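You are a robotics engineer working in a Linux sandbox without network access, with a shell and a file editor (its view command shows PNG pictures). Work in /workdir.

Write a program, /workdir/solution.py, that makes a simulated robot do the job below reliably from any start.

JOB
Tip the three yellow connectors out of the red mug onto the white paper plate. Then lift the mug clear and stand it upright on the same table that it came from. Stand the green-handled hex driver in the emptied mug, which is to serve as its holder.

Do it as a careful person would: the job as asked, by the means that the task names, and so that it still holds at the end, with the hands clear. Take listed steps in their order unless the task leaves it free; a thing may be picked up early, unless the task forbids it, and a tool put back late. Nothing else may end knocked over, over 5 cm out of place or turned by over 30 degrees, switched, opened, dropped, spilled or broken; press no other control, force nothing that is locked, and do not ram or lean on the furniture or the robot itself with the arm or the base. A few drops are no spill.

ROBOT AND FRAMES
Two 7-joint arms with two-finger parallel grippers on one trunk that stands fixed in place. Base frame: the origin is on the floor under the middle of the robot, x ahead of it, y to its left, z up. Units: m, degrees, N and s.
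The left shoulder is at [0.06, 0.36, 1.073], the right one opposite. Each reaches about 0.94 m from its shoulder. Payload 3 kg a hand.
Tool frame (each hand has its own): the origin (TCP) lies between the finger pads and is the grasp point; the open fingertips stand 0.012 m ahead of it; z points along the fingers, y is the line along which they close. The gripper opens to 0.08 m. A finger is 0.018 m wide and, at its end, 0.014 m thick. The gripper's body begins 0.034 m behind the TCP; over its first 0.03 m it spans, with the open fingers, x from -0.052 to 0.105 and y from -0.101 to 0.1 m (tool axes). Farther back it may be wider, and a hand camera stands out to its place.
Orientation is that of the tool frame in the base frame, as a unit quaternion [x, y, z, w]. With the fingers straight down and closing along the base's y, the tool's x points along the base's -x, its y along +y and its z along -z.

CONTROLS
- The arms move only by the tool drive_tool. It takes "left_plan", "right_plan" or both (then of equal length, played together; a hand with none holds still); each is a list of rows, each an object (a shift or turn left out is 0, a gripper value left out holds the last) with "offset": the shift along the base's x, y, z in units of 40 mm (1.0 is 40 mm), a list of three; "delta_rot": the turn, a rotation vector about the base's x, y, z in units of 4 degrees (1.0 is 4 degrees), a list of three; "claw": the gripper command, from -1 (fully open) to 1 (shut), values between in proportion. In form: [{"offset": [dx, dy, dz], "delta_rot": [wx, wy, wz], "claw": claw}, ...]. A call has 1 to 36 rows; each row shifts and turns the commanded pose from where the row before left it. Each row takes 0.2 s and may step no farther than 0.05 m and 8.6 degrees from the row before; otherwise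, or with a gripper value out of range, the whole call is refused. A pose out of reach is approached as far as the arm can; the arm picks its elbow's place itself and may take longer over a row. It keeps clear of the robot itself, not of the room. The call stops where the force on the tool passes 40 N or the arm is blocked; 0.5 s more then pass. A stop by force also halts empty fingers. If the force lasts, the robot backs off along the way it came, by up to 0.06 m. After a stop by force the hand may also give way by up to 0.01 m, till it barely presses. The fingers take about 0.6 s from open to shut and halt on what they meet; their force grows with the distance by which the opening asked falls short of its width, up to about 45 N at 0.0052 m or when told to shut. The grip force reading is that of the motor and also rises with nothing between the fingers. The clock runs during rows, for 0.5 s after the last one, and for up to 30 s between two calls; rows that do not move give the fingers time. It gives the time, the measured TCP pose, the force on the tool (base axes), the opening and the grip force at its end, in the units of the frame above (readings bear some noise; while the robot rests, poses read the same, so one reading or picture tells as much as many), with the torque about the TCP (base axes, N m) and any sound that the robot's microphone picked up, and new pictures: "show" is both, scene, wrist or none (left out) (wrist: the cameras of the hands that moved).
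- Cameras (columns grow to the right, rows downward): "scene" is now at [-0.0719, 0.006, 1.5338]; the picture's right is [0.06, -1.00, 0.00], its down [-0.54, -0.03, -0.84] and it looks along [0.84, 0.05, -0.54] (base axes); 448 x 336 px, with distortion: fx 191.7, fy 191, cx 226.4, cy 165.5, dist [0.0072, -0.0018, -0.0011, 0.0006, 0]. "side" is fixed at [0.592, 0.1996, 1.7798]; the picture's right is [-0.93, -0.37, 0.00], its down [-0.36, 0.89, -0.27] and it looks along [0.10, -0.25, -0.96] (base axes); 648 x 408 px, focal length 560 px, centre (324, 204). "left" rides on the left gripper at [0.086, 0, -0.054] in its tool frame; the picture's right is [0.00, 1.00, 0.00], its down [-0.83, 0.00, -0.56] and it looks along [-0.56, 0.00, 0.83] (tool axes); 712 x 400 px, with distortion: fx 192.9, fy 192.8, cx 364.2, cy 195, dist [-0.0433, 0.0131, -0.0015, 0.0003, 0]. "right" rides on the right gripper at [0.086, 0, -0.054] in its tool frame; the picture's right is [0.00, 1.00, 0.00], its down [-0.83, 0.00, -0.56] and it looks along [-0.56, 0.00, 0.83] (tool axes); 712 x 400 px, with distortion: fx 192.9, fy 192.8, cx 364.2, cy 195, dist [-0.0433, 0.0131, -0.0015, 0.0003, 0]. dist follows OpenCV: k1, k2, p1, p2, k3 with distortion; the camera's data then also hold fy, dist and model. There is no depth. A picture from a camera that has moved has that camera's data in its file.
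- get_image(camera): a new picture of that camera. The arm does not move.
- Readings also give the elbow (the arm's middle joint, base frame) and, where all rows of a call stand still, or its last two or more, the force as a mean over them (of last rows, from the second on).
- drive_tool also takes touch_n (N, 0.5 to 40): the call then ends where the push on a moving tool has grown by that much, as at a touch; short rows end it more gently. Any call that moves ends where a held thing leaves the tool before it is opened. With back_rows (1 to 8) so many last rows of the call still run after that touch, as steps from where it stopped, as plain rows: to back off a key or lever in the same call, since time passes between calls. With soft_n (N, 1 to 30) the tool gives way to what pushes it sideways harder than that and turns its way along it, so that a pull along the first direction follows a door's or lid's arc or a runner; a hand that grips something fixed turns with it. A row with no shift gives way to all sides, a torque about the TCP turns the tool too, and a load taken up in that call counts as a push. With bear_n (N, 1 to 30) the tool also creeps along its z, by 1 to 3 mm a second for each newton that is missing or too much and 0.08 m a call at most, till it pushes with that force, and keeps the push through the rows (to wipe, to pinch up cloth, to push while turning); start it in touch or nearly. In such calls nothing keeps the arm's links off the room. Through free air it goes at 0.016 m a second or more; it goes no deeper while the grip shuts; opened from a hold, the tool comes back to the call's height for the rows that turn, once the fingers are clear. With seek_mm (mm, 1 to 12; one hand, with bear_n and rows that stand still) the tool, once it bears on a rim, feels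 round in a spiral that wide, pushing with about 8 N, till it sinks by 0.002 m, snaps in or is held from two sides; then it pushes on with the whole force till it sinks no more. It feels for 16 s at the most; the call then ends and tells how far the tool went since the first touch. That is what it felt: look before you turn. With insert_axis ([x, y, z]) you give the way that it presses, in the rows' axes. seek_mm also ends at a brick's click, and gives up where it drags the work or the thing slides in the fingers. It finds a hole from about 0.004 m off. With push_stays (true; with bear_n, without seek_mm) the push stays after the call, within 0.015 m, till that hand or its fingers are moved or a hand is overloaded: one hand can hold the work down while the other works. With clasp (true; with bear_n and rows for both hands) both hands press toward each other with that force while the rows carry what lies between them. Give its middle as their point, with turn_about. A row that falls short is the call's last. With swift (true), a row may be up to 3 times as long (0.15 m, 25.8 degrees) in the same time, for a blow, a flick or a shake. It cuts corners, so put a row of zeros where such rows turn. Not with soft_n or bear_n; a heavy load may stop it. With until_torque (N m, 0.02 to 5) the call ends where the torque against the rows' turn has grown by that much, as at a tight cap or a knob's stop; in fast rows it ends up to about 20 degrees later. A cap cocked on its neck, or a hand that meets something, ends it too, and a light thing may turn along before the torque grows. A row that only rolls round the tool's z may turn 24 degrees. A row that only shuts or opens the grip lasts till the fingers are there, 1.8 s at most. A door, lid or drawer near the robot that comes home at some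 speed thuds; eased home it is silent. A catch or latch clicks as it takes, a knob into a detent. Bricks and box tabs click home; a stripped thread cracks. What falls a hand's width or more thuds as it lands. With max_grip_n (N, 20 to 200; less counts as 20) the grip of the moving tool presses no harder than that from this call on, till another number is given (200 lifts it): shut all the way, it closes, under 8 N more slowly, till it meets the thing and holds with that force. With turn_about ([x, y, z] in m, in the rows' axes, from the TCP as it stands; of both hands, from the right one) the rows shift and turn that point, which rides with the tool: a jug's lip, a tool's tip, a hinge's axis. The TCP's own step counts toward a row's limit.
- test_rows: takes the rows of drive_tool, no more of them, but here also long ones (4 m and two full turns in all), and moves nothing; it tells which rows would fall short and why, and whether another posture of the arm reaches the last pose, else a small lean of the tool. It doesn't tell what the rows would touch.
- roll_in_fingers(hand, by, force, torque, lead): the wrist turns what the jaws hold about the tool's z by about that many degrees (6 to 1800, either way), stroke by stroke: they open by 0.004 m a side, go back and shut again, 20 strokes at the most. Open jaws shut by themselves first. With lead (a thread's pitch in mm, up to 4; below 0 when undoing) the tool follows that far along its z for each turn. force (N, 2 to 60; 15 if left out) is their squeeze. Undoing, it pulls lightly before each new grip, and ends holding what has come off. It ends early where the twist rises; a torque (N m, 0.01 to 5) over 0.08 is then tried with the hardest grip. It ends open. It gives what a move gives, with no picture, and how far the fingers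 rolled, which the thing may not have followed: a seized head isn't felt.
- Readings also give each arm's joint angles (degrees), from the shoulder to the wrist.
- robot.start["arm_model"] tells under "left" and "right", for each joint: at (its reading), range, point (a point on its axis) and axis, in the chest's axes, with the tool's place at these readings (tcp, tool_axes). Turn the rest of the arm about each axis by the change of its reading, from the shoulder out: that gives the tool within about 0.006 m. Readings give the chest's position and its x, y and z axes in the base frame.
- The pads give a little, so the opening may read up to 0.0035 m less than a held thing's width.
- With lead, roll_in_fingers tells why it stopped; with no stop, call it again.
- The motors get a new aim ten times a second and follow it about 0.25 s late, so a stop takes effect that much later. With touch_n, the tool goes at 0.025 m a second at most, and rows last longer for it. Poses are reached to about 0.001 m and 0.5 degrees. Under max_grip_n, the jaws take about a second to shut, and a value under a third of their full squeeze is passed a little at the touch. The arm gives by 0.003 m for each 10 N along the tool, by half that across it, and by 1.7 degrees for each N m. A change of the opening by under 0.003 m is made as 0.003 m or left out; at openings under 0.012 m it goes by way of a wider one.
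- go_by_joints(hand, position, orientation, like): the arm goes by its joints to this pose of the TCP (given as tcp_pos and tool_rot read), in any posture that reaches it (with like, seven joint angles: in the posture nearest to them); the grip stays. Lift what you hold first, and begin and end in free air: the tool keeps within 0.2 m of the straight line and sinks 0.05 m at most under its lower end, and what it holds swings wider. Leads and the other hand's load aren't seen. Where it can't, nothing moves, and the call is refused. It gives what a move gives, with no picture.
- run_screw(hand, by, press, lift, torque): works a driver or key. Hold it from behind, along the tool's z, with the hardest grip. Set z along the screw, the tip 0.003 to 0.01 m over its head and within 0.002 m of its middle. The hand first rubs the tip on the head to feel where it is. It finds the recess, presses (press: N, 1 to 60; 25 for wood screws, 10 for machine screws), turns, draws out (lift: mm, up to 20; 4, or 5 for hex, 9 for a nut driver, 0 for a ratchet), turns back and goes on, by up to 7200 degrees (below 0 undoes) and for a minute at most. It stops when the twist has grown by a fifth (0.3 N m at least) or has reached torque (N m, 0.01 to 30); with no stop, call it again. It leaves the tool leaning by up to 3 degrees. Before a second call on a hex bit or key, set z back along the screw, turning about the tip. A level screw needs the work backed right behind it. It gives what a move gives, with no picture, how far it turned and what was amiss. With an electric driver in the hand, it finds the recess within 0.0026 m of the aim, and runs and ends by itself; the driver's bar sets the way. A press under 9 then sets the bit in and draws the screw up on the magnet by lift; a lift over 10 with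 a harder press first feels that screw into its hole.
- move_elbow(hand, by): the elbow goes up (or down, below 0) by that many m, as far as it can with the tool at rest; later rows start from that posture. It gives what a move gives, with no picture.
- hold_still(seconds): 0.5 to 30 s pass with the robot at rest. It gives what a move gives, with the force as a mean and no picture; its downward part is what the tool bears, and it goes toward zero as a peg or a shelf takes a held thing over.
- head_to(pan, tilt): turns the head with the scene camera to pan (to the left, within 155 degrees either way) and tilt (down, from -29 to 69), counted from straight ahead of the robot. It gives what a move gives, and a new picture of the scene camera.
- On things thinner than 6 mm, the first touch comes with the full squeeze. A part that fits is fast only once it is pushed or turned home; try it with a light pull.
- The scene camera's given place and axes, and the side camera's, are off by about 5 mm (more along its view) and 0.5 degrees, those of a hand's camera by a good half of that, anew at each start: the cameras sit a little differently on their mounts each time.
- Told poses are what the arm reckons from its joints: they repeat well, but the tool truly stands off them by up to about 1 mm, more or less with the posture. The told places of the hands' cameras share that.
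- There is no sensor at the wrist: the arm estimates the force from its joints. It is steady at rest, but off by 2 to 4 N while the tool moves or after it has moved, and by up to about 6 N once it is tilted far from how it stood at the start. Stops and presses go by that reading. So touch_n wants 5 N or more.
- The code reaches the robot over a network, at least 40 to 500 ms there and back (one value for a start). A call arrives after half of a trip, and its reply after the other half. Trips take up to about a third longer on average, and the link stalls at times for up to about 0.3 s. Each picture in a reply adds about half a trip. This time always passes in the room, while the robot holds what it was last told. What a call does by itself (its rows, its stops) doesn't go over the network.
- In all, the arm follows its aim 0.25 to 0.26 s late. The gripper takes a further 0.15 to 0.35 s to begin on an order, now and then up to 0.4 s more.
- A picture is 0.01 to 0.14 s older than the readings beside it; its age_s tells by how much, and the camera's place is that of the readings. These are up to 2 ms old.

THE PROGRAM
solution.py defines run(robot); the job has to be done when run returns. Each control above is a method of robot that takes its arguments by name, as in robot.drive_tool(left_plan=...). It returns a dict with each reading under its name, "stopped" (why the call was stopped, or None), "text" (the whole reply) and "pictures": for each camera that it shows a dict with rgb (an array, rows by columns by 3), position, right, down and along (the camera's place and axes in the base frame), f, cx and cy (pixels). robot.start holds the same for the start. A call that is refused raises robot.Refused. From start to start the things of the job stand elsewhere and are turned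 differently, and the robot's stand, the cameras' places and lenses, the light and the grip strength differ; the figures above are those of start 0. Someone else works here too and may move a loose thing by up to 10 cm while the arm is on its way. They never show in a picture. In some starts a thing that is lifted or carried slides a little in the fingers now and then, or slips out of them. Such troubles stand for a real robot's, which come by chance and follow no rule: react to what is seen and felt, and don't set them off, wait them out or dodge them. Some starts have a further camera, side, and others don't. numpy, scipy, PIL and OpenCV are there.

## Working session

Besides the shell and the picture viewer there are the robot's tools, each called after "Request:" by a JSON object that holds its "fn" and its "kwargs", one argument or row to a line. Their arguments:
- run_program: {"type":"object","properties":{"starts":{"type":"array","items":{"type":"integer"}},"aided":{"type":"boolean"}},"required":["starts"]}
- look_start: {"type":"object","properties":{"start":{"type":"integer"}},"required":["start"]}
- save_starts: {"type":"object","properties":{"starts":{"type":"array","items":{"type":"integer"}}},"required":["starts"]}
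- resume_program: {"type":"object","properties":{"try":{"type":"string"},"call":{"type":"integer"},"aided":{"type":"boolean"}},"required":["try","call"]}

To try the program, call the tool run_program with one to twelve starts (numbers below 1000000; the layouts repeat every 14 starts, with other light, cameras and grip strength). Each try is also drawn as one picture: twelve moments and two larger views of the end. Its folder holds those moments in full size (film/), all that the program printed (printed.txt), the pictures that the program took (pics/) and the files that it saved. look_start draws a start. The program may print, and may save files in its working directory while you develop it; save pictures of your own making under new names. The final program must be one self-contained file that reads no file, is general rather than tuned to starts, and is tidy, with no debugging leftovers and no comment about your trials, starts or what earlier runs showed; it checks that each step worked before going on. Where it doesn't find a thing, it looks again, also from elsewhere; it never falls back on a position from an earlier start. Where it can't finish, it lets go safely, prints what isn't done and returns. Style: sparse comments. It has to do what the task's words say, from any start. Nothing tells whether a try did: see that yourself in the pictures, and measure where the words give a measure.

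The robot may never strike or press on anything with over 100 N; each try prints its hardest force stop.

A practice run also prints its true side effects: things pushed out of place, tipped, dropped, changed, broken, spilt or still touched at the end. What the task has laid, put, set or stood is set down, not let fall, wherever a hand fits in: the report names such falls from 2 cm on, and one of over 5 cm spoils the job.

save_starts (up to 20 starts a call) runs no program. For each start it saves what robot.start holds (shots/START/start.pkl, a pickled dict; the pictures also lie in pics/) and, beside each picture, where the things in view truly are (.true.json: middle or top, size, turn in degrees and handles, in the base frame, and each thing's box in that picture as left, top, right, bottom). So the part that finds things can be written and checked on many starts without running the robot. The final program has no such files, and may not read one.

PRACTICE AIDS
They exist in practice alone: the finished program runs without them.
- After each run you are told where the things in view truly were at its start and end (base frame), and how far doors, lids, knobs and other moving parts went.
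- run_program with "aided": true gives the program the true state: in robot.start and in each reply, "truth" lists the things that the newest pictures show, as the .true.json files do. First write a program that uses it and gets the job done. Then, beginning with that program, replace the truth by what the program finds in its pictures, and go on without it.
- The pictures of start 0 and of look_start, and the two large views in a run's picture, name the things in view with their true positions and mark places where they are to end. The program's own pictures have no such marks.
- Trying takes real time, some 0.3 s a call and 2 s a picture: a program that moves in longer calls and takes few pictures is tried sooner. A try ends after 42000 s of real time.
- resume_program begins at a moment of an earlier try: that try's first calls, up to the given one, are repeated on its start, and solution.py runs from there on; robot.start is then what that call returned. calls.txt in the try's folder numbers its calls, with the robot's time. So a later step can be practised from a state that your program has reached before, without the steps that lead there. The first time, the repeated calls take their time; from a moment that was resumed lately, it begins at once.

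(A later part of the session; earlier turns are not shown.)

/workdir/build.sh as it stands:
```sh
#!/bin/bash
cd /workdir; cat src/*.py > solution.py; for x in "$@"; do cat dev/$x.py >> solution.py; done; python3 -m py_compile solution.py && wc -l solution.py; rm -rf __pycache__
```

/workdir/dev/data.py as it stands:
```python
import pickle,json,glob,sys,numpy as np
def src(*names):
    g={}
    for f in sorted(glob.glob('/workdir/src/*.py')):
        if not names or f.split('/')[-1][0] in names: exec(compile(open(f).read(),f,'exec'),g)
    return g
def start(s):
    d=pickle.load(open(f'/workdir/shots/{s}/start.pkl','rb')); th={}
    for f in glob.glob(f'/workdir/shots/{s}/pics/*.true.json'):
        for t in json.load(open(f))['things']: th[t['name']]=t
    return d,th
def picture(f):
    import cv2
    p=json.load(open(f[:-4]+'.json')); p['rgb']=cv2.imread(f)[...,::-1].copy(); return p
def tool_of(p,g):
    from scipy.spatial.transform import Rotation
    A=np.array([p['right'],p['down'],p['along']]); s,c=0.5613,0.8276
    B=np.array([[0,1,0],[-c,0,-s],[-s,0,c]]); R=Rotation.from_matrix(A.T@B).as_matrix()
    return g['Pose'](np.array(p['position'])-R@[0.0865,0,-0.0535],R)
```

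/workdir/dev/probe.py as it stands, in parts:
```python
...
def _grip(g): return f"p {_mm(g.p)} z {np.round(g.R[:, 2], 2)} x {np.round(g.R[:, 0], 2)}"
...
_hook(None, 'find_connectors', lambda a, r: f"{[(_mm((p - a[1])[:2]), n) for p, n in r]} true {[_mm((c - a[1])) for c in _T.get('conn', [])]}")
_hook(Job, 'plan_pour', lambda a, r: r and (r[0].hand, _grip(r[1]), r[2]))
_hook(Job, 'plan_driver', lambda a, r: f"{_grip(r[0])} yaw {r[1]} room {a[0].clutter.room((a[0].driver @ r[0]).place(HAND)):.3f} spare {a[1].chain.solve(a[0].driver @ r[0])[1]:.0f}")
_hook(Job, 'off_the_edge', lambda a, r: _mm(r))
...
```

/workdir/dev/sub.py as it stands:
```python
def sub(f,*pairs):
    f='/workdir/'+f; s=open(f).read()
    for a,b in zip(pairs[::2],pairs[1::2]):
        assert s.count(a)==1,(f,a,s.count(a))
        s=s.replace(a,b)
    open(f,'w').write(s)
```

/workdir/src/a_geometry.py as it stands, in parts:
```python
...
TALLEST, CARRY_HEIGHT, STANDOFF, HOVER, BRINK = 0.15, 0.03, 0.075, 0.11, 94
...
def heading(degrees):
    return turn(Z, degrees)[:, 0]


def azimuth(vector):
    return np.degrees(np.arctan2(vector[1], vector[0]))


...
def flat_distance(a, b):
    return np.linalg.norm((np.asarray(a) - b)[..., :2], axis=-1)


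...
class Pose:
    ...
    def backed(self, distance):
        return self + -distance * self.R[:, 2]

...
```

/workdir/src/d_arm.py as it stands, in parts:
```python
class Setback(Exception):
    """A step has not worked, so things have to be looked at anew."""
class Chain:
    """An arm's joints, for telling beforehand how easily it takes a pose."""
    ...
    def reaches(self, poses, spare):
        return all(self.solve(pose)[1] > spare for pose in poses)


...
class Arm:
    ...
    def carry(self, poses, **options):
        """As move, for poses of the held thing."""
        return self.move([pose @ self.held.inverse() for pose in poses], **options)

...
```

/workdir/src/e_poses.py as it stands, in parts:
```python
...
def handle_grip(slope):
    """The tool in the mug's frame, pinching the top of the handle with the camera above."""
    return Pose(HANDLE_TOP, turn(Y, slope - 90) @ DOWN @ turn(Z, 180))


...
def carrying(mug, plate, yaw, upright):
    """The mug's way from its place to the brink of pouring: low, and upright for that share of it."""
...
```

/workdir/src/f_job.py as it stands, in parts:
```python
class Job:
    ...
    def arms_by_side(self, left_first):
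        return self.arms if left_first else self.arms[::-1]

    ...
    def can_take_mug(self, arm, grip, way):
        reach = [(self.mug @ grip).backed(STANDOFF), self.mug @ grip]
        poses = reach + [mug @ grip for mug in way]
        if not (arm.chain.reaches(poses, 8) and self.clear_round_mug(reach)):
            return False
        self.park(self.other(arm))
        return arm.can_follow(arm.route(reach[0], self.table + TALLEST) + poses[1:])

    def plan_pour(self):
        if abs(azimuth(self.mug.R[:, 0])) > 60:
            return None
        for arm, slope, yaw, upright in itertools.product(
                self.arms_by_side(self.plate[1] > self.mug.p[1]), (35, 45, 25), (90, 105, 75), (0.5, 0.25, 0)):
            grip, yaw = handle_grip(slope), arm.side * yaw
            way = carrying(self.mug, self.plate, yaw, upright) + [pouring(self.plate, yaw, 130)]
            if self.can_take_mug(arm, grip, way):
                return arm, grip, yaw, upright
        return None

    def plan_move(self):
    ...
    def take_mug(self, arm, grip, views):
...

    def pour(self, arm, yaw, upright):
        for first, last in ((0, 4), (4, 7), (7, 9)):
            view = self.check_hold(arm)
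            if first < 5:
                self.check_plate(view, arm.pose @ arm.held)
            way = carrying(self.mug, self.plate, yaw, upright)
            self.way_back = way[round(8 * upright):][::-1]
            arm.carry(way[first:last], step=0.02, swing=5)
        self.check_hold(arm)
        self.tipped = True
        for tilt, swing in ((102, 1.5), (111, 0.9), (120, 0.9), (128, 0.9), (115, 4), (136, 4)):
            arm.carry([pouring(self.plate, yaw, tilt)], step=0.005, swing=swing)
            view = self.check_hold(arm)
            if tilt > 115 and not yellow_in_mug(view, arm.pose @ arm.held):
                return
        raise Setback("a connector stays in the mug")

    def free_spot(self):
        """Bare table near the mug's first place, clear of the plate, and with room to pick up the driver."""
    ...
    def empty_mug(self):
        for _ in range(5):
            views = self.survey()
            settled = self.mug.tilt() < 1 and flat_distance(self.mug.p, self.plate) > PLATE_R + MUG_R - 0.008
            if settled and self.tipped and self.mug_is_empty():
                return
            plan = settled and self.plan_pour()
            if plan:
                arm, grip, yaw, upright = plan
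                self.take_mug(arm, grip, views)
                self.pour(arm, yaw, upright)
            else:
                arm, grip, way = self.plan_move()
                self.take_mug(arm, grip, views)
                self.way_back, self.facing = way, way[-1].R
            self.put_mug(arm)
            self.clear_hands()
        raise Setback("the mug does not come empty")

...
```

Request:
{"fn": "run_program", "kwargs": {
  "starts": [0,1,4,6],
  "aided": true
}}

```text
start 0: the program ran to its end; ended at 247 s after 158 calls; force stops 0; side effects: none; picture: runs/018_start0/film.png
truly, at the start (base frame, m): mug middle [0.692, 0.07, 0.787], turned 180.0 degrees; paper plate middle [0.712, -0.14, 0.749], turned -76.0 degrees; power connector middle [0.696, 0.062, 0.751], turned 0.0 degrees; power connector middle [0.724, 0.062, 0.751], turned 0.0 degrees; power connector middle [0.71, 0.085, 0.751], turned 0.0 degrees; second window-side table top top [0.975, 0.413, 0.74], turned -88.0 degrees; hex driver middle [0.811, 0.21, 0.748], turned -59.0 degrees
truly, at the end (base frame, m): mug middle [0.693, 0.073, 0.787], turned -179.0 degrees; paper plate middle [0.712, -0.14, 0.749], turned -76.0 degrees; power connector middle [0.718, -0.216, 0.755], turned -115.0 degrees; power connector middle [0.714, -0.196, 0.749], turned 170.0 degrees; power connector middle [0.716, -0.241, 0.761], turned -20.0 degrees; second window-side table top top [0.975, 0.413, 0.74], turned -88.0 degrees; hex driver middle [0.707, 0.059, 0.821], turned 91.0 degrees; tool pouch middle [0.937, 0.023, 0.791], turned 90.0 degrees
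Setback: the driver is not where it was

start 1: the program ran to its end; ended at 232 s after 161 calls; force stops 0; side effects: none; picture: runs/018_start1/film.png
truly, at the start (base frame, m): mug middle [0.642, -0.03, 0.787], turned 180.0 degrees; paper plate middle [0.735, -0.366, 0.749], turned 95.0 degrees; power connector middle [0.646, -0.038, 0.751], turned 0.0 degrees; power connector middle [0.674, -0.038, 0.751], turned 0.0 degrees; power connector middle [0.66, -0.015, 0.751], turned 0.0 degrees; second window-side table top top [0.925, 0.313, 0.74], turned -88.0 degrees; hex driver middle [0.762, 0.095, 0.748], turned 143.0 degrees
truly, at the end (base frame, m): mug middle [0.639, -0.027, 0.787], turned -180.0 degrees; paper plate middle [0.735, -0.366, 0.749], turned 95.0 degrees; power connector middle [0.716, -0.462, 0.76], turned -144.0 degrees; power connector middle [0.74, -0.424, 0.749], turned -55.0 degrees; power connector middle [0.719, -0.424, 0.749], turned -1.0 degrees; second window-side table top top [0.925, 0.313, 0.74], turned -88.0 degrees; hex driver middle [0.657, -0.042, 0.82], turned 89.0 degrees; tool pouch middle [0.887, -0.077, 0.791], turned 90.0 degrees
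Setback: the driver is not where it was

start 4: the program ran to its end; ended at 207 s after 138 calls; force stops 0; side effects: none; picture: runs/018_start4/film.png
truly, at the start (base frame, m): mug middle [0.642, 0.02, 0.787], turned 180.0 degrees; paper plate middle [0.669, -0.264, 0.749], turned 69.0 degrees; power connector middle [0.646, 0.012, 0.751], turned 0.0 degrees; power connector middle [0.674, 0.012, 0.751], turned 0.0 degrees; power connector middle [0.66, 0.035, 0.751], turned 0.0 degrees; second window-side table top top [0.925, 0.363, 0.74], turned -88.0 degrees; hex driver middle [0.659, 0.316, 0.748], turned -4.0 degrees; slim can middle [0.782, 0.516, 0.807], turned 55.0 degrees
truly, at the end (base frame, m): mug middle [0.638, 0.021, 0.787], turned 180.0 degrees; paper plate middle [0.669, -0.264, 0.749], turned 69.0 degrees; power connector middle [0.663, -0.328, 0.751], turned -9.0 degrees; power connector middle [0.692, -0.322, 0.751], turned -2.0 degrees; power connector middle [0.671, -0.345, 0.756], turned 31.0 degrees; second window-side table top top [0.925, 0.363, 0.74], turned -88.0 degrees; hex driver middle [0.656, 0.005, 0.82], turned 91.0 degrees; tool pouch middle [0.887, -0.027, 0.791], turned 90.0 degrees

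start 6: the program ran to its end; ended at 238 s after 158 calls; force stops 0; side effects: none; picture: runs/018_start6/film.png
truly, at the start (base frame, m): mug middle [0.642, 0.02, 0.787], turned 180.0 degrees; paper plate middle [0.685, -0.198, 0.749], turned 99.0 degrees; power connector middle [0.646, 0.012, 0.751], turned 0.0 degrees; power connector middle [0.674, 0.012, 0.751], turned 0.0 degrees; power connector middle [0.66, 0.035, 0.751], turned 0.0 degrees; second window-side table top top [0.925, 0.363, 0.74], turned -88.0 degrees; hex driver middle [0.608, 0.324, 0.748], turned -62.0 degrees; slim can middle [0.782, 0.516, 0.807], turned 55.0 degrees
truly, at the end (base frame, m): mug middle [0.641, 0.021, 0.787], turned 179.0 degrees; paper plate middle [0.685, -0.199, 0.749], turned 100.0 degrees; power connector middle [0.699, -0.276, 0.755], turned -33.0 degrees; power connector middle [0.686, -0.264, 0.752], turned 62.0 degrees; power connector middle [0.661, -0.247, 0.749], turned -89.0 degrees; second window-side table top top [0.925, 0.363, 0.74], turned -88.0 degrees; hex driver middle [0.659, 0.006, 0.82], turned 91.0 degrees; tool pouch middle [0.887, -0.027, 0.791], turned 90.0 degrees
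Setback: the driver is not where it was
```

```bash
cd /workdir && cat > dev/odd.py <<'E'

# ---- dev: emulate strays ----
_pouring = pouring
def pouring(plate, yaw, tilt):
    return _pouring(plate - 0.12 * heading(yaw) * 0 + SHIFT(yaw), yaw, tilt)
SHIFT = lambda yaw: 0.1 * X + 0.03 * heading(yaw)
Job.stand_driver = lambda self: None
E
./build.sh probe odd
```

```text
1289 solution.py
```

Request:
{"fn": "run_program", "kwargs": {
  "starts": [0,4,6],
  "aided": true
}}

```text
start 0: the program ran to its end; ended at 81 s after 52 calls; force stops 0; side effects: none; picture: runs/019_start0/film.png
truly, at the start (base frame, m): mug middle [0.692, 0.07, 0.787], turned 180.0 degrees; paper plate middle [0.712, -0.14, 0.749], turned -76.0 degrees; power connector middle [0.696, 0.062, 0.751], turned 0.0 degrees; power connector middle [0.724, 0.062, 0.751], turned 0.0 degrees; power connector middle [0.71, 0.085, 0.751], turned 0.0 degrees; second window-side table top top [0.975, 0.413, 0.74], turned -88.0 degrees; hex driver middle [0.811, 0.21, 0.748], turned -59.0 degrees
truly, at the end (base frame, m): mug middle [0.693, 0.071, 0.787], turned 178.0 degrees; paper plate middle [0.712, -0.14, 0.749], turned -76.0 degrees; power connector middle [0.755, -0.161, 0.749], turned 65.0 degrees; power connector middle [0.776, -0.16, 0.752], turned -20.0 degrees; power connector middle [0.767, -0.176, 0.752], turned -29.0 degrees; second window-side table top top [0.975, 0.413, 0.74], turned -88.0 degrees; hex driver middle [0.811, 0.21, 0.748], turned -59.0 degrees; tool pouch middle [0.937, 0.023, 0.791], turned 90.0 degrees; mobile phone middle [1.015, -0.336, 0.744], turned -50.0 degrees; slim can middle [0.832, 0.566, 0.807], turned 55.0 degrees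; build sheet middle [1.102, -0.067, 0.74], its own corners [[0.927, -0.019, 0.74], [0.999, -0.217, 0.74], [1.278, -0.115, 0.741], [1.206, 0.082, 0.74]], 100% lying open

start 4: the program ran to its end; ended at 81 s after 52 calls; force stops 0; side effects: none; picture: runs/019_start4/film.png
truly, at the start (base frame, m): mug middle [0.642, 0.02, 0.787], turned 180.0 degrees; paper plate middle [0.669, -0.264, 0.749], turned 69.0 degrees; power connector middle [0.646, 0.012, 0.751], turned 0.0 degrees; power connector middle [0.674, 0.012, 0.751], turned 0.0 degrees; power connector middle [0.66, 0.035, 0.751], turned 0.0 degrees; second window-side table top top [0.925, 0.363, 0.74], turned -88.0 degrees; hex driver middle [0.659, 0.316, 0.748], turned -4.0 degrees; slim can middle [0.782, 0.516, 0.807], turned 55.0 degrees
truly, at the end (base frame, m): mug middle [0.638, 0.019, 0.787], turned -179.0 degrees; paper plate middle [0.669, -0.264, 0.749], turned 68.0 degrees; power connector middle [0.723, -0.282, 0.749], turned 78.0 degrees; power connector middle [0.749, -0.306, 0.758], turned 124.0 degrees; power connector middle [0.709, -0.3, 0.749], turned 45.0 degrees; second window-side table top top [0.925, 0.363, 0.74], turned -88.0 degrees; hex driver middle [0.659, 0.316, 0.748], turned -4.0 degrees; tool pouch middle [0.887, -0.027, 0.791], turned 90.0 degrees; mobile phone middle [0.965, -0.386, 0.744], turned -50.0 degrees; slim can middle [0.782, 0.516, 0.807], turned 55.0 degrees; build sheet middle [1.052, -0.117, 0.74], its own corners [[0.877, -0.069, 0.74], [0.949, -0.267, 0.74], [1.228, -0.165, 0.741], [1.156, 0.032, 0.74]], 100% lying open

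start 6: the program ran to its end; ended at 80 s after 52 calls; force stops 0; side effects: none; picture: runs/019_start6/film.png
truly, at the start (base frame, m): mug middle [0.642, 0.02, 0.787], turned 180.0 degrees; paper plate middle [0.685, -0.198, 0.749], turned 99.0 degrees; power connector middle [0.646, 0.012, 0.751], turned 0.0 degrees; power connector middle [0.674, 0.012, 0.751], turned 0.0 degrees; power connector middle [0.66, 0.035, 0.751], turned 0.0 degrees; second window-side table top top [0.925, 0.363, 0.74], turned -88.0 degrees; hex driver middle [0.608, 0.324, 0.748], turned -62.0 degrees; slim can middle [0.782, 0.516, 0.807], turned 55.0 degrees
truly, at the end (base frame, m): mug middle [0.64, 0.022, 0.787], turned -180.0 degrees; paper plate middle [0.685, -0.198, 0.749], turned 99.0 degrees; power connector middle [0.726, -0.222, 0.749], turned 63.0 degrees; power connector middle [0.745, -0.229, 0.752], turned 110.0 degrees; power connector middle [0.72, -0.242, 0.749], turned 98.0 degrees; second window-side table top top [0.925, 0.363, 0.74], turned -88.0 degrees; hex driver middle [0.608, 0.324, 0.748], turned -62.0 degrees; tool pouch middle [0.887, -0.027, 0.791], turned 90.0 degrees; slim can middle [0.782, 0.516, 0.807], turned 55.0 degrees; mobile phone middle [0.965, -0.386, 0.744], turned -50.0 degrees; build sheet middle [1.052, -0.117, 0.74], its own corners [[0.877, -0.069, 0.74], [0.949, -0.267, 0.74], [1.228, -0.165, 0.741], [1.156, 0.032, 0.74]], 100% lying open
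```

```bash
cd /workdir && sed -i 's/0.1 \* X + 0.03/0.135 * X + 0.03/' dev/odd.py && ./build.sh probe odd
```

```text
1289 solution.py
```

Request:
{"fn": "run_program", "kwargs": {
  "starts": [0,4,6],
  "aided": true
}}

```text
start 0: the program ran to its end; ended at 1208 s after 956 calls; force stops 0; side effects: none; picture: runs/020_start0/film.png
truly, at the start (base frame, m): mug middle [0.692, 0.07, 0.787], turned 180.0 degrees; paper plate middle [0.712, -0.14, 0.749], turned -76.0 degrees; power connector middle [0.696, 0.062, 0.751], turned 0.0 degrees; power connector middle [0.724, 0.062, 0.751], turned 0.0 degrees; power connector middle [0.71, 0.085, 0.751], turned 0.0 degrees; second window-side table top top [0.975, 0.413, 0.74], turned -88.0 degrees; hex driver middle [0.811, 0.21, 0.748], turned -59.0 degrees
truly, at the end (base frame, m): mug middle [0.691, 0.068, 0.787], turned 177.0 degrees; paper plate middle [0.712, -0.14, 0.749], turned -76.0 degrees; power connector middle [0.707, 0.046, 0.751], turned -6.0 degrees; power connector middle [0.71, 0.079, 0.751], turned -140.0 degrees; power connector middle [0.692, 0.05, 0.755], turned -166.0 degrees; second window-side table top top [0.975, 0.413, 0.74], turned -88.0 degrees; hex driver middle [0.811, 0.21, 0.748], turned -59.0 degrees; slim can middle [0.832, 0.566, 0.807], turned 55.0 degrees
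Setback: the mug does not come empty
Setback: the mug does not come empty
Setback: it slipped out of the fingers
Setback: the mug does not come empty
Setback: the mug does not come empty
Setback: the mug does not come empty
Setback: the mug does not come empty
Setback: the mug does not come empty
Not done: emptying the mug and standing it down, and standing the driver in it.

start 4: the program ran to its end; ended at 219 s after 133 calls; force stops 0; side effects: none; picture: runs/020_start4/film.png
truly, at the start (base frame, m): mug middle [0.642, 0.02, 0.787], turned 180.0 degrees; paper plate middle [0.669, -0.264, 0.749], turned 69.0 degrees; power connector middle [0.646, 0.012, 0.751], turned 0.0 degrees; power connector middle [0.674, 0.012, 0.751], turned 0.0 degrees; power connector middle [0.66, 0.035, 0.751], turned 0.0 degrees; second window-side table top top [0.925, 0.363, 0.74], turned -88.0 degrees; hex driver middle [0.659, 0.316, 0.748], turned -4.0 degrees; slim can middle [0.782, 0.516, 0.807], turned 55.0 degrees
truly, at the end (base frame, m): mug middle [0.639, 0.02, 0.787], turned 179.0 degrees; paper plate middle [0.669, -0.264, 0.749], turned 69.0 degrees; power connector middle [0.758, -0.296, 0.744], turned 167.0 degrees; power connector middle [0.665, -0.263, 0.753], turned 165.0 degrees; power connector middle [0.709, -0.263, 0.749], turned 151.0 degrees; second window-side table top top [0.925, 0.363, 0.74], turned -88.0 degrees; hex driver middle [0.659, 0.316, 0.748], turned -4.0 degrees; slim can middle [0.782, 0.516, 0.807], turned 55.0 degrees
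Setback: not all connectors show on the plate
Setback: not all connectors show on the plate
Setback: not all connectors show on the plate
Setback: not all connectors show on the plate
Not done: getting all three connectors onto the plate.

start 6: the program ran to its end; ended at 172 s after 98 calls; force stops 0; side effects: none; picture: runs/020_start6/film.png
truly, at the start (base frame, m): mug middle [0.642, 0.02, 0.787], turned 180.0 degrees; paper plate middle [0.685, -0.198, 0.749], turned 99.0 degrees; power connector middle [0.646, 0.012, 0.751], turned 0.0 degrees; power connector middle [0.674, 0.012, 0.751], turned 0.0 degrees; power connector middle [0.66, 0.035, 0.751], turned 0.0 degrees; second window-side table top top [0.925, 0.363, 0.74], turned -88.0 degrees; hex driver middle [0.608, 0.324, 0.748], turned -62.0 degrees; slim can middle [0.782, 0.516, 0.807], turned 55.0 degrees
truly, at the end (base frame, m): mug middle [0.641, 0.02, 0.787], turned -180.0 degrees; paper plate middle [0.691, -0.196, 0.749], turned 94.0 degrees; power connector middle [0.703, -0.208, 0.753], turned 125.0 degrees; power connector middle [0.688, -0.238, 0.753], turned -105.0 degrees; power connector middle [0.667, -0.207, 0.749], turned 120.0 degrees; second window-side table top top [0.925, 0.363, 0.74], turned -88.0 degrees; hex driver middle [0.608, 0.324, 0.748], turned -62.0 degrees; tool pouch middle [0.887, -0.027, 0.791], turned 90.0 degrees; mobile phone middle [0.965, -0.386, 0.744], turned -50.0 degrees; slim can middle [0.782, 0.516, 0.807], turned 55.0 degrees; build sheet middle [1.052, -0.117, 0.74], its own corners [[0.877, -0.069, 0.74], [0.949, -0.267, 0.74], [1.228, -0.165, 0.741], [1.156, 0.032, 0.74]], 100% lying open
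```

```bash
cd /workdir/dev && cat > t11.py <<'E'
from data import *
g=src('a','b','c','d','e'); globals().update(g)
d,th=start(4)
C={h:Chain(d,h) for h in ('left','right')}
for yaws in ((90,105,75),(90,105,75,60,45,120)):
 for mp in ([0.71,0.07],[0.66,-0.03]):
  mug=Pose(mp+[0.74]); print(yaws,mp)
  for x in np.arange(0.9,0.55,-0.04):
    o=f'{x:.2f} '
    for y in np.arange(0.3,-0.55,-0.05):
        plate=np.array([x,y,0.74])
        if flat_distance(plate,mug.p)<0.15: o+='  o '; continue
        r='  . '
        for h,slope,yaw,up in itertools.product(('left','right') if y>mp[1] else ('right','left'),(35,45,25),yaws,(0.5,)):
            gr=handle_grip(slope); yw=yaw*(1 if h=='left' else -1)
            way=carrying(mug,plate,yw,up)+[pouring(plate,yw,130)]
            if C[h].reaches([m@gr for m in way[::-1]]+[(mug@gr).backed(STANDOFF)],8): r=f'{h[0]}{yaw:<3d}'; break
        o+=r
    print(o)
E
time python3 t11.py
```

```text
(90, 105, 75) [0.71, 0.07]
0.90   .   .   .   .   .   .   .   .   .   .   .   .   .   .   .   .   . 
0.86   .   .   .   .   .   .   .   .   .   .   .   .   .   .   .   .   . 
0.82 l90 l90 l90   o   o   o   o   .   .   . r90 r90 r90 r90 r105r105r105
0.78 l90 l90   o   o   o   o   o   o r75 r90 r90 r90 r90 r90 r90 r90 r105
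0.74 l90 l90   o   o   o   o   o   o r90 r90 r90 r90 r90 r90 r90 r90 r90 
0.70 l90 l90   o   o   o   o   o   o r90 r90 r90 r90 r90 r90 r90 r90 r90 
0.66 l90 l90   o   o   o   o   o   o r90 r90 r90 r90 r90 r90 r90 r90 r90 
0.62 l90 l90 l90   o   o   o   o r90 r90 r90 r90 r90 r90 r90 r90 r90 r90 
0.58 l90 l90 l90 l90   o   o   o r90 r90 r90 r90 r90 r90 r90 r90 r90 r90 
(90, 105, 75) [0.66, -0.03]
0.90   .   .   .   .   .   .   .   .   .   .   .   .   .   .   .   .   . 
0.86   .   .   .   .   .   .   .   .   .   .   .   .   .   .   .   .   . 
0.82 l90 l90 l90   .   .   .   .   .   .   . r90 r90 r90 r90 r105r105r105
0.78 l90 l90 l90 l90 l90   o   o   o   o r90 r90 r90 r90 r90 r90 r90 r105
0.74 l90 l90 l90 l90 l90   o   o   o   o   o r90 r90 r90 r90 r90 r90 r90 
0.70 l90 l90 l90 l90   o   o   o   o   o   o r90 r90 r90 r90 r90 r90 r90 
0.66 l90 l90 l90 l90   o   o   o   o   o   o r90 r90 r90 r90 r90 r90 r90 
0.62 l90 l90 l90 l90   o   o   o   o   o   o r90 r90 r90 r90 r90 r90 r90 
0.58 l90 l90 l90 l90 l90   o   o   o   o   o r90 r90 r90 r90 r90 r90 r90 
(90, 105, 75, 60, 45, 120) [0.71, 0.07]
0.90   .   .   .   .   .   .   .   .   .   .   .   .   .   .   .   .   . 
0.86   .   .   .   .   .   .   .   .   .   .   .   .   .   .   .   .   . 
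0.82 l90 l90 l90   o   o   o   o   .   .   . r90 r90 r90 r90 r105r105r105
0.78 l90 l90   o   o   o   o   o   o r75 r90 r90 r90 r90 r90 r90 r90 r105
0.74 l90 l90   o   o   o   o   o   o r90 r90 r90 r90 r90 r90 r90 r90 r90 
0.70 l90 l90   o   o   o   o   o   o r90 r90 r90 r90 r90 r90 r90 r90 r90 
0.66 l90 l90   o   o   o   o   o   o r90 r90 r90 r90 r90 r90 r90 r90 r90 
0.62 l90 l90 l90   o   o   o   o r90 r90 r90 r90 r90 r90 r90 r90 r90 r90 
0.58 l90 l90 l90 l90   o   o   o r90 r90 r90 r90 r90 r90 r90 r90 r90 r90 
(90, 105, 75, 60, 45, 120) [0.66, -0.03]
0.90   .   .   .   .   .   .   .   .   .   .   .   .   .   .   .   .   . 
0.86   .   .   .   .   .   .   .   .   .   .   .   .   .   .   .   .   . 
0.82 l90 l90 l90   .   .   .   .   .   .   . r90 r90 r90 r90 r105r105r105
0.78 l90 l90 l90 l90 l90   o   o   o   o r90 r90 r90 r90 r90 r90 r90 r105
0.74 l90 l90 l90 l90 l90   o   o   o   o   o r90 r90 r90 r90 r90 r90 r90 
0.70 l90 l90 l90 l90   o   o   o   o   o   o r90 r90 r90 r90 r90 r90 r90 
0.66 l90 l90 l90 l90   o   o   o   o   o   o r90 r90 r90 r90 r90 r90 r90 
0.62 l90 l90 l90 l90   o   o   o   o   o   o r90 r90 r90 r90 r90 r90 r90 
0.58 l90 l90 l90 l90 l90   o   o   o   o   o r90 r90 r90 r90 r90 r90 r90 
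real	0m15.689s
user	0m15.750s
sys	0m0.060s
```

```bash
cd /workdir/dev && python3 - <<'E'
from data import *
for s in range(14):
    d,th=start(s); print(s,th['mug']['centre'][:2],th['paper plate']['centre'][:2],th['hex driver']['centre'][:2],th['hex driver']['yaw'], list(d['pictures']))
for s in (14,15,28,29):
    d,th=start(s); print(s,th['mug']['centre'][:2],th['paper plate']['centre'][:2],th['hex driver']['centre'][:2],th['hex driver']['yaw'], list(d['pictures']))
E
```

```text
0 [0.692, 0.07] [0.712, -0.14] [0.811, 0.21] -59.0 ['scene', 'right', 'left', 'side']
1 [0.642, -0.03] [0.735, -0.366] [0.762, 0.095] 143.0 ['scene', 'right', 'left', 'side']
2 [0.642, 0.02] [0.676, -0.209] [0.818, 0.191] 125.0 ['scene', 'right', 'left', 'side']
3 [0.642, 0.07] [0.664, -0.185] [0.813, 0.389] 129.0 ['scene', 'right', 'left', 'side']
4 [0.642, 0.02] [0.669, -0.264] [0.659, 0.316] -4.0 ['scene', 'right', 'left', 'side']
5 [0.642, -0.03] [0.669, -0.229] [0.621, 0.374] -4.0 ['scene', 'right', 'left', 'side']
6 [0.642, 0.02] [0.685, -0.198] [0.608, 0.324] -62.0 ['scene', 'right', 'left', 'side']
7 [0.642, 0.02] [0.68, -0.243] [0.754, 0.215] -124.0 ['scene', 'right', 'left', 'side']
8 [0.642, 0.02] [0.674, -0.313] [0.751, 0.114] -91.0 ['scene', 'right', 'left', 'side']
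9 [0.642, 0.07] [0.662, -0.206] [0.79, 0.397] 42.0 ['scene', 'right', 'left', 'side']
10 [0.692, 0.07] [0.748, -0.133] [0.84, 0.206] 13.0 ['scene', 'right', 'left', 'side']
11 [0.642, 0.02] [0.727, -0.301] [0.831, 0.28] -100.0 ['scene', 'right', 'left', 'side']
12 [0.642, -0.03] [0.7, -0.296] [0.837, 0.125] 43.0 ['scene', 'right', 'left', 'side']
13 [0.642, 0.02] [0.678, -0.297] [0.742, 0.219] 40.0 ['scene', 'right', 'left', 'side']
14 [0.692, 0.07] [0.712, -0.14] [0.811, 0.21] -59.0 ['scene', 'right', 'left', 'side']
15 [0.642, -0.03] [0.735, -0.366] [0.762, 0.095] 143.0 ['scene', 'right', 'left', 'side']
28 [0.692, 0.07] [0.712, -0.14] [0.811, 0.21] -59.0 ['scene', 'right', 'left', 'side']
29 [0.642, -0.03] [0.735, -0.366] [0.762, 0.095] 143.0 ['scene', 'right', 'left', 'side']
```

```bash
cd /workdir && python3 - <<'E'
import sys; sys.path.insert(0,'dev')
from sub import sub
sub('src/f_job.py',
'''        for arm, slope, yaw, upright in itertools.product(
                self.arms_by_side(self.plate[1] > self.mug.p[1]), (35, 45, 25), (90, 105, 75), (0.5, 0.25, 0)):
            grip, yaw = handle_grip(slope), arm.side * yaw
            way = carrying(self.mug, self.plate, yaw, upright) + [pouring(self.plate, yaw, 130)]
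            if self.can_take_mug(arm, grip, way):
                return arm, grip, yaw, upright
        return None
''','''        arms = self.arms_by_side(self.plate[1] > self.mug.p[1])
        for arm, aim, slope, yaw, upright in itertools.product(
                arms, (0 * X, -0.04 * X), (35, 45, 25), (90, 105, 75), (0.5, 0.25, 0)):
            grip, yaw = handle_grip(slope), arm.side * yaw
            way = carrying(self.mug, self.plate + aim, yaw, upright) + [pouring(self.plate + aim, yaw, 130)]
            if self.can_take_mug(arm, grip, way):
                return arm, grip, aim, yaw, upright
        return None
''',
'def pour(self, arm, yaw, upright):','def pour(self, arm, aim, yaw, upright):',
'way = carrying(self.mug, self.plate, yaw, upright)\n            self.way_back','way = carrying(self.mug, self.plate + aim, yaw, upright)\n            self.way_back',
'arm.carry([pouring(self.plate, yaw, tilt)]','arm.carry([pouring(self.plate + aim, yaw, tilt)]',
'''                arm, grip, yaw, upright = plan
                self.take_mug(arm, grip, views)
                self.pour(arm, yaw, upright)
            else:
''','''                arm, grip, *manner = plan
                self.take_mug(arm, grip, views)
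                self.pour(arm, *manner)
            elif settled and abs(azimuth(self.mug.R[:, 0])) < 15 and flat_distance(self.mug.p, self.free_spot()) < 0.02:
                raise Setback("no arm can tip the mug over the plate")
            else:
''')
sub('dev/probe.py',"_grip(r[1]), r[2]))\n_hook(Job, 'plan_driver'","_grip(r[1]), r[2:]))\n_hook(Job, 'plan_driver'")
E
./build.sh probe
```

```text
1285 solution.py
```

Request:
{"fn": "run_program", "kwargs": {
  "starts": [132,135,136,137,138,139,140,141,142,143,144,145]
}}

```text
start 132: the program ran to its end; ended at 222 s after 138 calls; force stops 0; side effects: none; picture: runs/021_start132/film.png
truly, at the start (base frame, m): mug middle [0.642, 0.02, 0.787], turned 180.0 degrees; paper plate middle [0.685, -0.198, 0.749], turned 99.0 degrees; power connector middle [0.646, 0.012, 0.751], turned 0.0 degrees; power connector middle [0.674, 0.012, 0.751], turned 0.0 degrees; power connector middle [0.66, 0.035, 0.751], turned 0.0 degrees; second window-side table top top [0.925, 0.363, 0.74], turned -88.0 degrees; hex driver middle [0.608, 0.324, 0.748], turned -62.0 degrees
truly, at the end (base frame, m): mug middle [0.643, 0.019, 0.787], turned -178.0 degrees; paper plate middle [0.685, -0.198, 0.749], turned 99.0 degrees; power connector middle [0.673, -0.187, 0.749], turned -78.0 degrees; power connector middle [0.712, -0.226, 0.749], turned 104.0 degrees; power connector middle [0.67, -0.225, 0.753], turned 93.0 degrees; second window-side table top top [0.925, 0.363, 0.74], turned -88.0 degrees; hex driver middle [0.662, 0.004, 0.82], turned 87.0 degrees; tool pouch middle [0.887, -0.027, 0.791], turned 90.0 degrees
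Setback: the driver is not where it was
Setback: it slipped out of the fingers

start 135: the program ran to its end; ended at 207 s after 132 calls; force stops 0; side effects: none; picture: runs/021_start135/film.png
truly, at the start (base frame, m): mug middle [0.642, 0.07, 0.787], turned 180.0 degrees; paper plate middle [0.662, -0.206, 0.749], turned 4.0 degrees; power connector middle [0.646, 0.062, 0.751], turned 0.0 degrees; power connector middle [0.674, 0.062, 0.751], turned 0.0 degrees; second window-side table top top [0.925, 0.413, 0.74], turned -88.0 degrees; hex driver middle [0.79, 0.397, 0.748], turned 42.0 degrees; slim can middle [0.782, 0.566, 0.807], turned 55.0 degrees
truly, at the end (base frame, m): mug middle [0.642, 0.026, 0.787], turned -178.0 degrees; paper plate middle [0.662, -0.206, 0.749], turned 3.0 degrees; power connector middle [0.646, -0.264, 0.749], turned 32.0 degrees; power connector middle [0.642, -0.222, 0.749], turned 149.0 degrees; power connector middle [0.659, -0.19, 0.749], turned -12.0 degrees; second window-side table top top [0.925, 0.413, 0.74], turned -88.0 degrees; hex driver middle [0.66, 0.011, 0.82], turned 89.0 degrees; tool pouch middle [0.887, 0.023, 0.791], turned 90.0 degrees
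Setback: it slipped out of the fingers
Setback: the driver is not where it was

start 136: the program ran to its end; ended at 157 s after 90 calls; force stops 0; side effects: none; picture: runs/021_start136/film.png
truly, at the start (base frame, m): mug middle [0.692, 0.07, 0.787], turned 180.0 degrees; paper plate middle [0.748, -0.133, 0.749], turned 3.0 degrees; power connector middle [0.696, 0.062, 0.751], turned 0.0 degrees; power connector middle [0.724, 0.062, 0.751], turned 0.0 degrees; power connector middle [0.71, 0.085, 0.751], turned 0.0 degrees; second window-side table top top [0.975, 0.413, 0.74], turned -88.0 degrees; hex driver middle [0.84, 0.206, 0.748], turned 13.0 degrees
truly, at the end (base frame, m): mug middle [0.691, 0.061, 0.787], turned 180.0 degrees; paper plate middle [0.748, -0.133, 0.749], turned 3.0 degrees; power connector middle [0.76, -0.146, 0.749], turned 112.0 degrees; power connector middle [0.749, -0.132, 0.749], turned 123.0 degrees; power connector middle [0.729, -0.13, 0.749], turned -81.0 degrees; second window-side table top top [0.975, 0.413, 0.74], turned -88.0 degrees; hex driver middle [0.71, 0.046, 0.82], turned 89.0 degrees; tool pouch middle [0.937, 0.023, 0.791], turned 90.0 degrees

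start 137: the program ran to its end; ended at 188 s after 136 calls; force stops 0; side effects: none; picture: runs/021_start137/film.png
truly, at the start (base frame, m): mug middle [0.642, 0.02, 0.787], turned 180.0 degrees; paper plate middle [0.727, -0.301, 0.749], turned -72.0 degrees; power connector middle [0.646, 0.012, 0.751], turned 0.0 degrees; power connector middle [0.674, 0.012, 0.751], turned 0.0 degrees; power connector middle [0.66, 0.035, 0.751], turned 0.0 degrees; second window-side table top top [0.925, 0.363, 0.74], turned -88.0 degrees; hex driver middle [0.831, 0.28, 0.748], turned -100.0 degrees
truly, at the end (base frame, m): mug middle [0.634, 0.016, 0.787], turned -176.0 degrees; paper plate middle [0.727, -0.302, 0.749], turned -71.0 degrees; power connector middle [0.701, -0.332, 0.749], turned 83.0 degrees; power connector middle [0.699, -0.353, 0.749], turned -137.0 degrees; power connector middle [0.728, -0.291, 0.749], turned 92.0 degrees; second window-side table top top [0.925, 0.363, 0.74], turned -88.0 degrees; hex driver middle [0.653, 0.002, 0.82], turned 90.0 degrees; tool pouch middle [0.887, -0.027, 0.791], turned 90.0 degrees
Setback: it slipped out of the fingers

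start 138: the program ran to its end; ended at 169 s after 116 calls; force stops 0; side effects: none; picture: runs/021_start138/film.png
truly, at the start (base frame, m): mug middle [0.642, -0.03, 0.787], turned 180.0 degrees; paper plate middle [0.7, -0.296, 0.749], turned -90.0 degrees; power connector middle [0.646, -0.038, 0.751], turned 0.0 degrees; power connector middle [0.674, -0.038, 0.751], turned 0.0 degrees; power connector middle [0.66, -0.015, 0.751], turned 0.0 degrees; second window-side table top top [0.925, 0.313, 0.74], turned -88.0 degrees; hex driver middle [0.837, 0.125, 0.748], turned 43.0 degrees
truly, at the end (base frame, m): mug middle [0.644, -0.03, 0.787], turned 179.0 degrees; paper plate middle [0.7, -0.296, 0.749], turned -90.0 degrees; power connector middle [0.722, -0.313, 0.749], turned -90.0 degrees; power connector middle [0.686, -0.314, 0.749], turned 114.0 degrees; power connector middle [0.69, -0.338, 0.749], turned 117.0 degrees; second window-side table top top [0.925, 0.313, 0.74], turned -88.0 degrees; hex driver middle [0.662, -0.046, 0.82], turned 89.0 degrees; tool pouch middle [0.887, -0.077, 0.791], turned 90.0 degrees
Setback: it slipped out of the fingers

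start 139: the program ran to its end; ended at 143 s after 92 calls; force stops 0; side effects: none; picture: runs/021_start139/film.png
truly, at the start (base frame, m): mug middle [0.642, 0.02, 0.787], turned 180.0 degrees; paper plate middle [0.678, -0.297, 0.749], turned 165.0 degrees; power connector middle [0.646, 0.012, 0.751], turned 0.0 degrees; power connector middle [0.674, 0.012, 0.751], turned 0.0 degrees; power connector middle [0.66, 0.035, 0.751], turned 0.0 degrees; second window-side table top top [0.925, 0.363, 0.74], turned -88.0 degrees; hex driver middle [0.742, 0.219, 0.748], turned 40.0 degrees
truly, at the end (base frame, m): mug middle [0.641, 0.019, 0.787], turned -179.0 degrees; paper plate middle [0.678, -0.297, 0.749], turned 165.0 degrees; power connector middle [0.651, -0.301, 0.749], turned -164.0 degrees; power connector middle [0.696, -0.322, 0.749], turned 75.0 degrees; power connector middle [0.662, -0.349, 0.749], turned -135.0 degrees; second window-side table top top [0.925, 0.363, 0.74], turned -88.0 degrees; hex driver middle [0.66, 0.004, 0.82], turned 88.0 degrees; tool pouch middle [0.887, -0.027, 0.791], turned 90.0 degrees

start 140: the program ran to its end; ended at 134 s after 90 calls; force stops 0; side effects: none; picture: runs/021_start140/film.png
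truly, at the start (base frame, m): mug middle [0.692, 0.07, 0.787], turned 180.0 degrees; paper plate middle [0.712, -0.14, 0.749], turned -76.0 degrees; power connector middle [0.696, 0.062, 0.751], turned 0.0 degrees; power connector middle [0.724, 0.062, 0.751], turned 0.0 degrees; power connector middle [0.71, 0.085, 0.751], turned 0.0 degrees; second window-side table top top [0.975, 0.413, 0.74], turned -88.0 degrees; hex driver middle [0.811, 0.21, 0.748], turned -59.0 degrees
truly, at the end (base frame, m): mug middle [0.689, 0.07, 0.787], turned -179.0 degrees; paper plate middle [0.712, -0.14, 0.749], turned -76.0 degrees; power connector middle [0.721, -0.175, 0.749], turned 145.0 degrees; power connector middle [0.715, -0.123, 0.749], turned 13.0 degrees; power connector middle [0.694, -0.153, 0.749], turned -20.0 degrees; second window-side table top top [0.975, 0.413, 0.74], turned -88.0 degrees; hex driver middle [0.709, 0.055, 0.82], turned 86.0 degrees; tool pouch middle [0.937, 0.023, 0.791], turned 90.0 degrees

start 141: the program ran to its end; ended at 150 s after 91 calls; force stops 0; side effects: none; picture: runs/021_start141/film.png
truly, at the start (base frame, m): mug middle [0.642, -0.03, 0.787], turned 180.0 degrees; paper plate middle [0.735, -0.366, 0.749], turned 95.0 degrees; power connector middle [0.646, -0.038, 0.751], turned 0.0 degrees; power connector middle [0.674, -0.038, 0.751], turned 0.0 degrees; power connector middle [0.66, -0.015, 0.751], turned 0.0 degrees; second window-side table top top [0.925, 0.313, 0.74], turned -88.0 degrees; hex driver middle [0.762, 0.095, 0.748], turned 143.0 degrees
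truly, at the end (base frame, m): mug middle [0.642, -0.03, 0.787], turned 178.0 degrees; paper plate middle [0.735, -0.366, 0.749], turned 95.0 degrees; power connector middle [0.716, -0.405, 0.749], turned 121.0 degrees; power connector middle [0.76, -0.374, 0.753], turned 107.0 degrees; power connector middle [0.714, -0.383, 0.749], turned -16.0 degrees; second window-side table top top [0.925, 0.313, 0.74], turned -88.0 degrees; hex driver middle [0.662, -0.045, 0.821], turned 88.0 degrees; tool pouch middle [0.887, -0.077, 0.791], turned 90.0 degrees

start 142: the program ran to its end; ended at 140 s after 91 calls; force stops 0; side effects: none; picture: runs/021_start142/film.png
truly, at the start (base frame, m): mug middle [0.642, 0.02, 0.787], turned 180.0 degrees; paper plate middle [0.676, -0.209, 0.749], turned 0.0 degrees; power connector middle [0.646, 0.012, 0.751], turned 0.0 degrees; power connector middle [0.674, 0.012, 0.751], turned 0.0 degrees; power connector middle [0.66, 0.035, 0.751], turned 0.0 degrees; second window-side table top top [0.925, 0.363, 0.74], turned -88.0 degrees; hex driver middle [0.818, 0.191, 0.748], turned 125.0 degrees; slim can middle [0.782, 0.516, 0.807], turned 55.0 degrees
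truly, at the end (base frame, m): mug middle [0.644, 0.021, 0.787], turned 179.0 degrees; paper plate middle [0.676, -0.209, 0.749], turned 0.0 degrees; power connector middle [0.664, -0.208, 0.749], turned -75.0 degrees; power connector middle [0.689, -0.226, 0.749], turned 71.0 degrees; power connector middle [0.643, -0.188, 0.749], turned -28.0 degrees; second window-side table top top [0.925, 0.363, 0.74], turned -88.0 degrees; hex driver middle [0.661, 0.006, 0.82], turned 87.0 degrees; tool pouch middle [0.887, -0.027, 0.791], turned 90.0 degrees

start 143: the program ran to its end; ended at 150 s after 92 calls; force stops 0; side effects: none; picture: runs/021_start143/film.png
truly, at the start (base frame, m): mug middle [0.642, 0.07, 0.787], turned 180.0 degrees; paper plate middle [0.664, -0.185, 0.749], turned 85.0 degrees; power connector middle [0.646, 0.062, 0.751], turned 0.0 degrees; power connector middle [0.674, 0.062, 0.751], turned 0.0 degrees; power connector middle [0.66, 0.085, 0.751], turned 0.0 degrees; second window-side table top top [0.925, 0.413, 0.74], turned -88.0 degrees; hex driver middle [0.813, 0.389, 0.748], turned 129.0 degrees
truly, at the end (base frame, m): mug middle [0.639, 0.07, 0.787], turned 180.0 degrees; paper plate middle [0.664, -0.185, 0.749], turned 85.0 degrees; power connector middle [0.672, -0.198, 0.749], turned 134.0 degrees; power connector middle [0.637, -0.239, 0.749], turned 67.0 degrees; power connector middle [0.666, -0.165, 0.749], turned -127.0 degrees; second window-side table top top [0.925, 0.413, 0.74], turned -88.0 degrees; hex driver middle [0.657, 0.055, 0.82], turned 91.0 degrees; tool pouch middle [0.887, 0.023, 0.791], turned 90.0 degrees

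start 144: the program ran to its end; ended at 198 s after 118 calls; force stops 0; side effects: none; picture: runs/021_start144/film.png
truly, at the start (base frame, m): mug middle [0.642, 0.02, 0.787], turned 180.0 degrees; paper plate middle [0.669, -0.264, 0.749], turned 69.0 degrees; power connector middle [0.646, 0.012, 0.751], turned 0.0 degrees; power connector middle [0.674, 0.012, 0.751], turned 0.0 degrees; power connector middle [0.66, 0.035, 0.751], turned 0.0 degrees; second window-side table top top [0.925, 0.363, 0.74], turned -88.0 degrees; hex driver middle [0.659, 0.316, 0.748], turned -4.0 degrees
truly, at the end (base frame, m): mug middle [0.642, 0.021, 0.787], turned 177.0 degrees; paper plate middle [0.669, -0.264, 0.749], turned 69.0 degrees; power connector middle [0.658, -0.282, 0.753], turned -158.0 degrees; power connector middle [0.679, -0.273, 0.753], turned 84.0 degrees; power connector middle [0.655, -0.243, 0.749], turned -61.0 degrees; second window-side table top top [0.925, 0.363, 0.74], turned -88.0 degrees; hex driver middle [0.659, 0.005, 0.82], turned 88.0 degrees; tool pouch middle [0.887, -0.027, 0.791], turned 90.0 degrees
Setback: it slipped out of the fingers

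start 145: the program ran to its end; ended at 91 s after 54 calls; force stops 0; side effects: tea mug tipped; tea mug was dropped, not set down; picture: runs/021_start145/film.png
truly, at the start (base frame, m): mug middle [0.642, -0.03, 0.787], turned 180.0 degrees; paper plate middle [0.669, -0.229, 0.749], turned 95.0 degrees; power connector middle [0.646, -0.038, 0.751], turned 0.0 degrees; power connector middle [0.674, -0.038, 0.751], turned 0.0 degrees; power connector middle [0.66, -0.015, 0.751], turned 0.0 degrees; second window-side table top top [0.925, 0.313, 0.74], turned -88.0 degrees; hex driver middle [0.621, 0.374, 0.748], turned -4.0 degrees
truly, at the end (base frame, m): mug middle [0.726, -0.061, 0.771], turned 144.0 degrees; paper plate middle [0.669, -0.237, 0.749], turned 96.0 degrees; power connector middle [0.711, -0.087, 0.757], turned -34.0 degrees; power connector middle [0.74, -0.067, 0.75], turned -93.0 degrees; power connector middle [0.726, -0.098, 0.756], turned -35.0 degrees; second window-side table top top [0.925, 0.313, 0.74], turned -88.0 degrees; hex driver middle [0.621, 0.374, 0.748], turned -4.0 degrees; slim can middle [0.782, 0.466, 0.807], turned 55.0 degrees; slim can middle [0.876, 0.541, 0.807], turned 13.0 degrees
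Setback: a connector stays in the mug
Setback: it slipped out of the fingers
Setback: no arm can get at the mug
Setback: no arm can get at the mug
Setback: no arm can get at the mug
Setback: no arm can get at the mug
Setback: no arm can get at the mug
Setback: no arm can get at the mug
Setback: no arm can get at the mug
Not done: emptying the mug and standing it down, and standing the driver in it.
```

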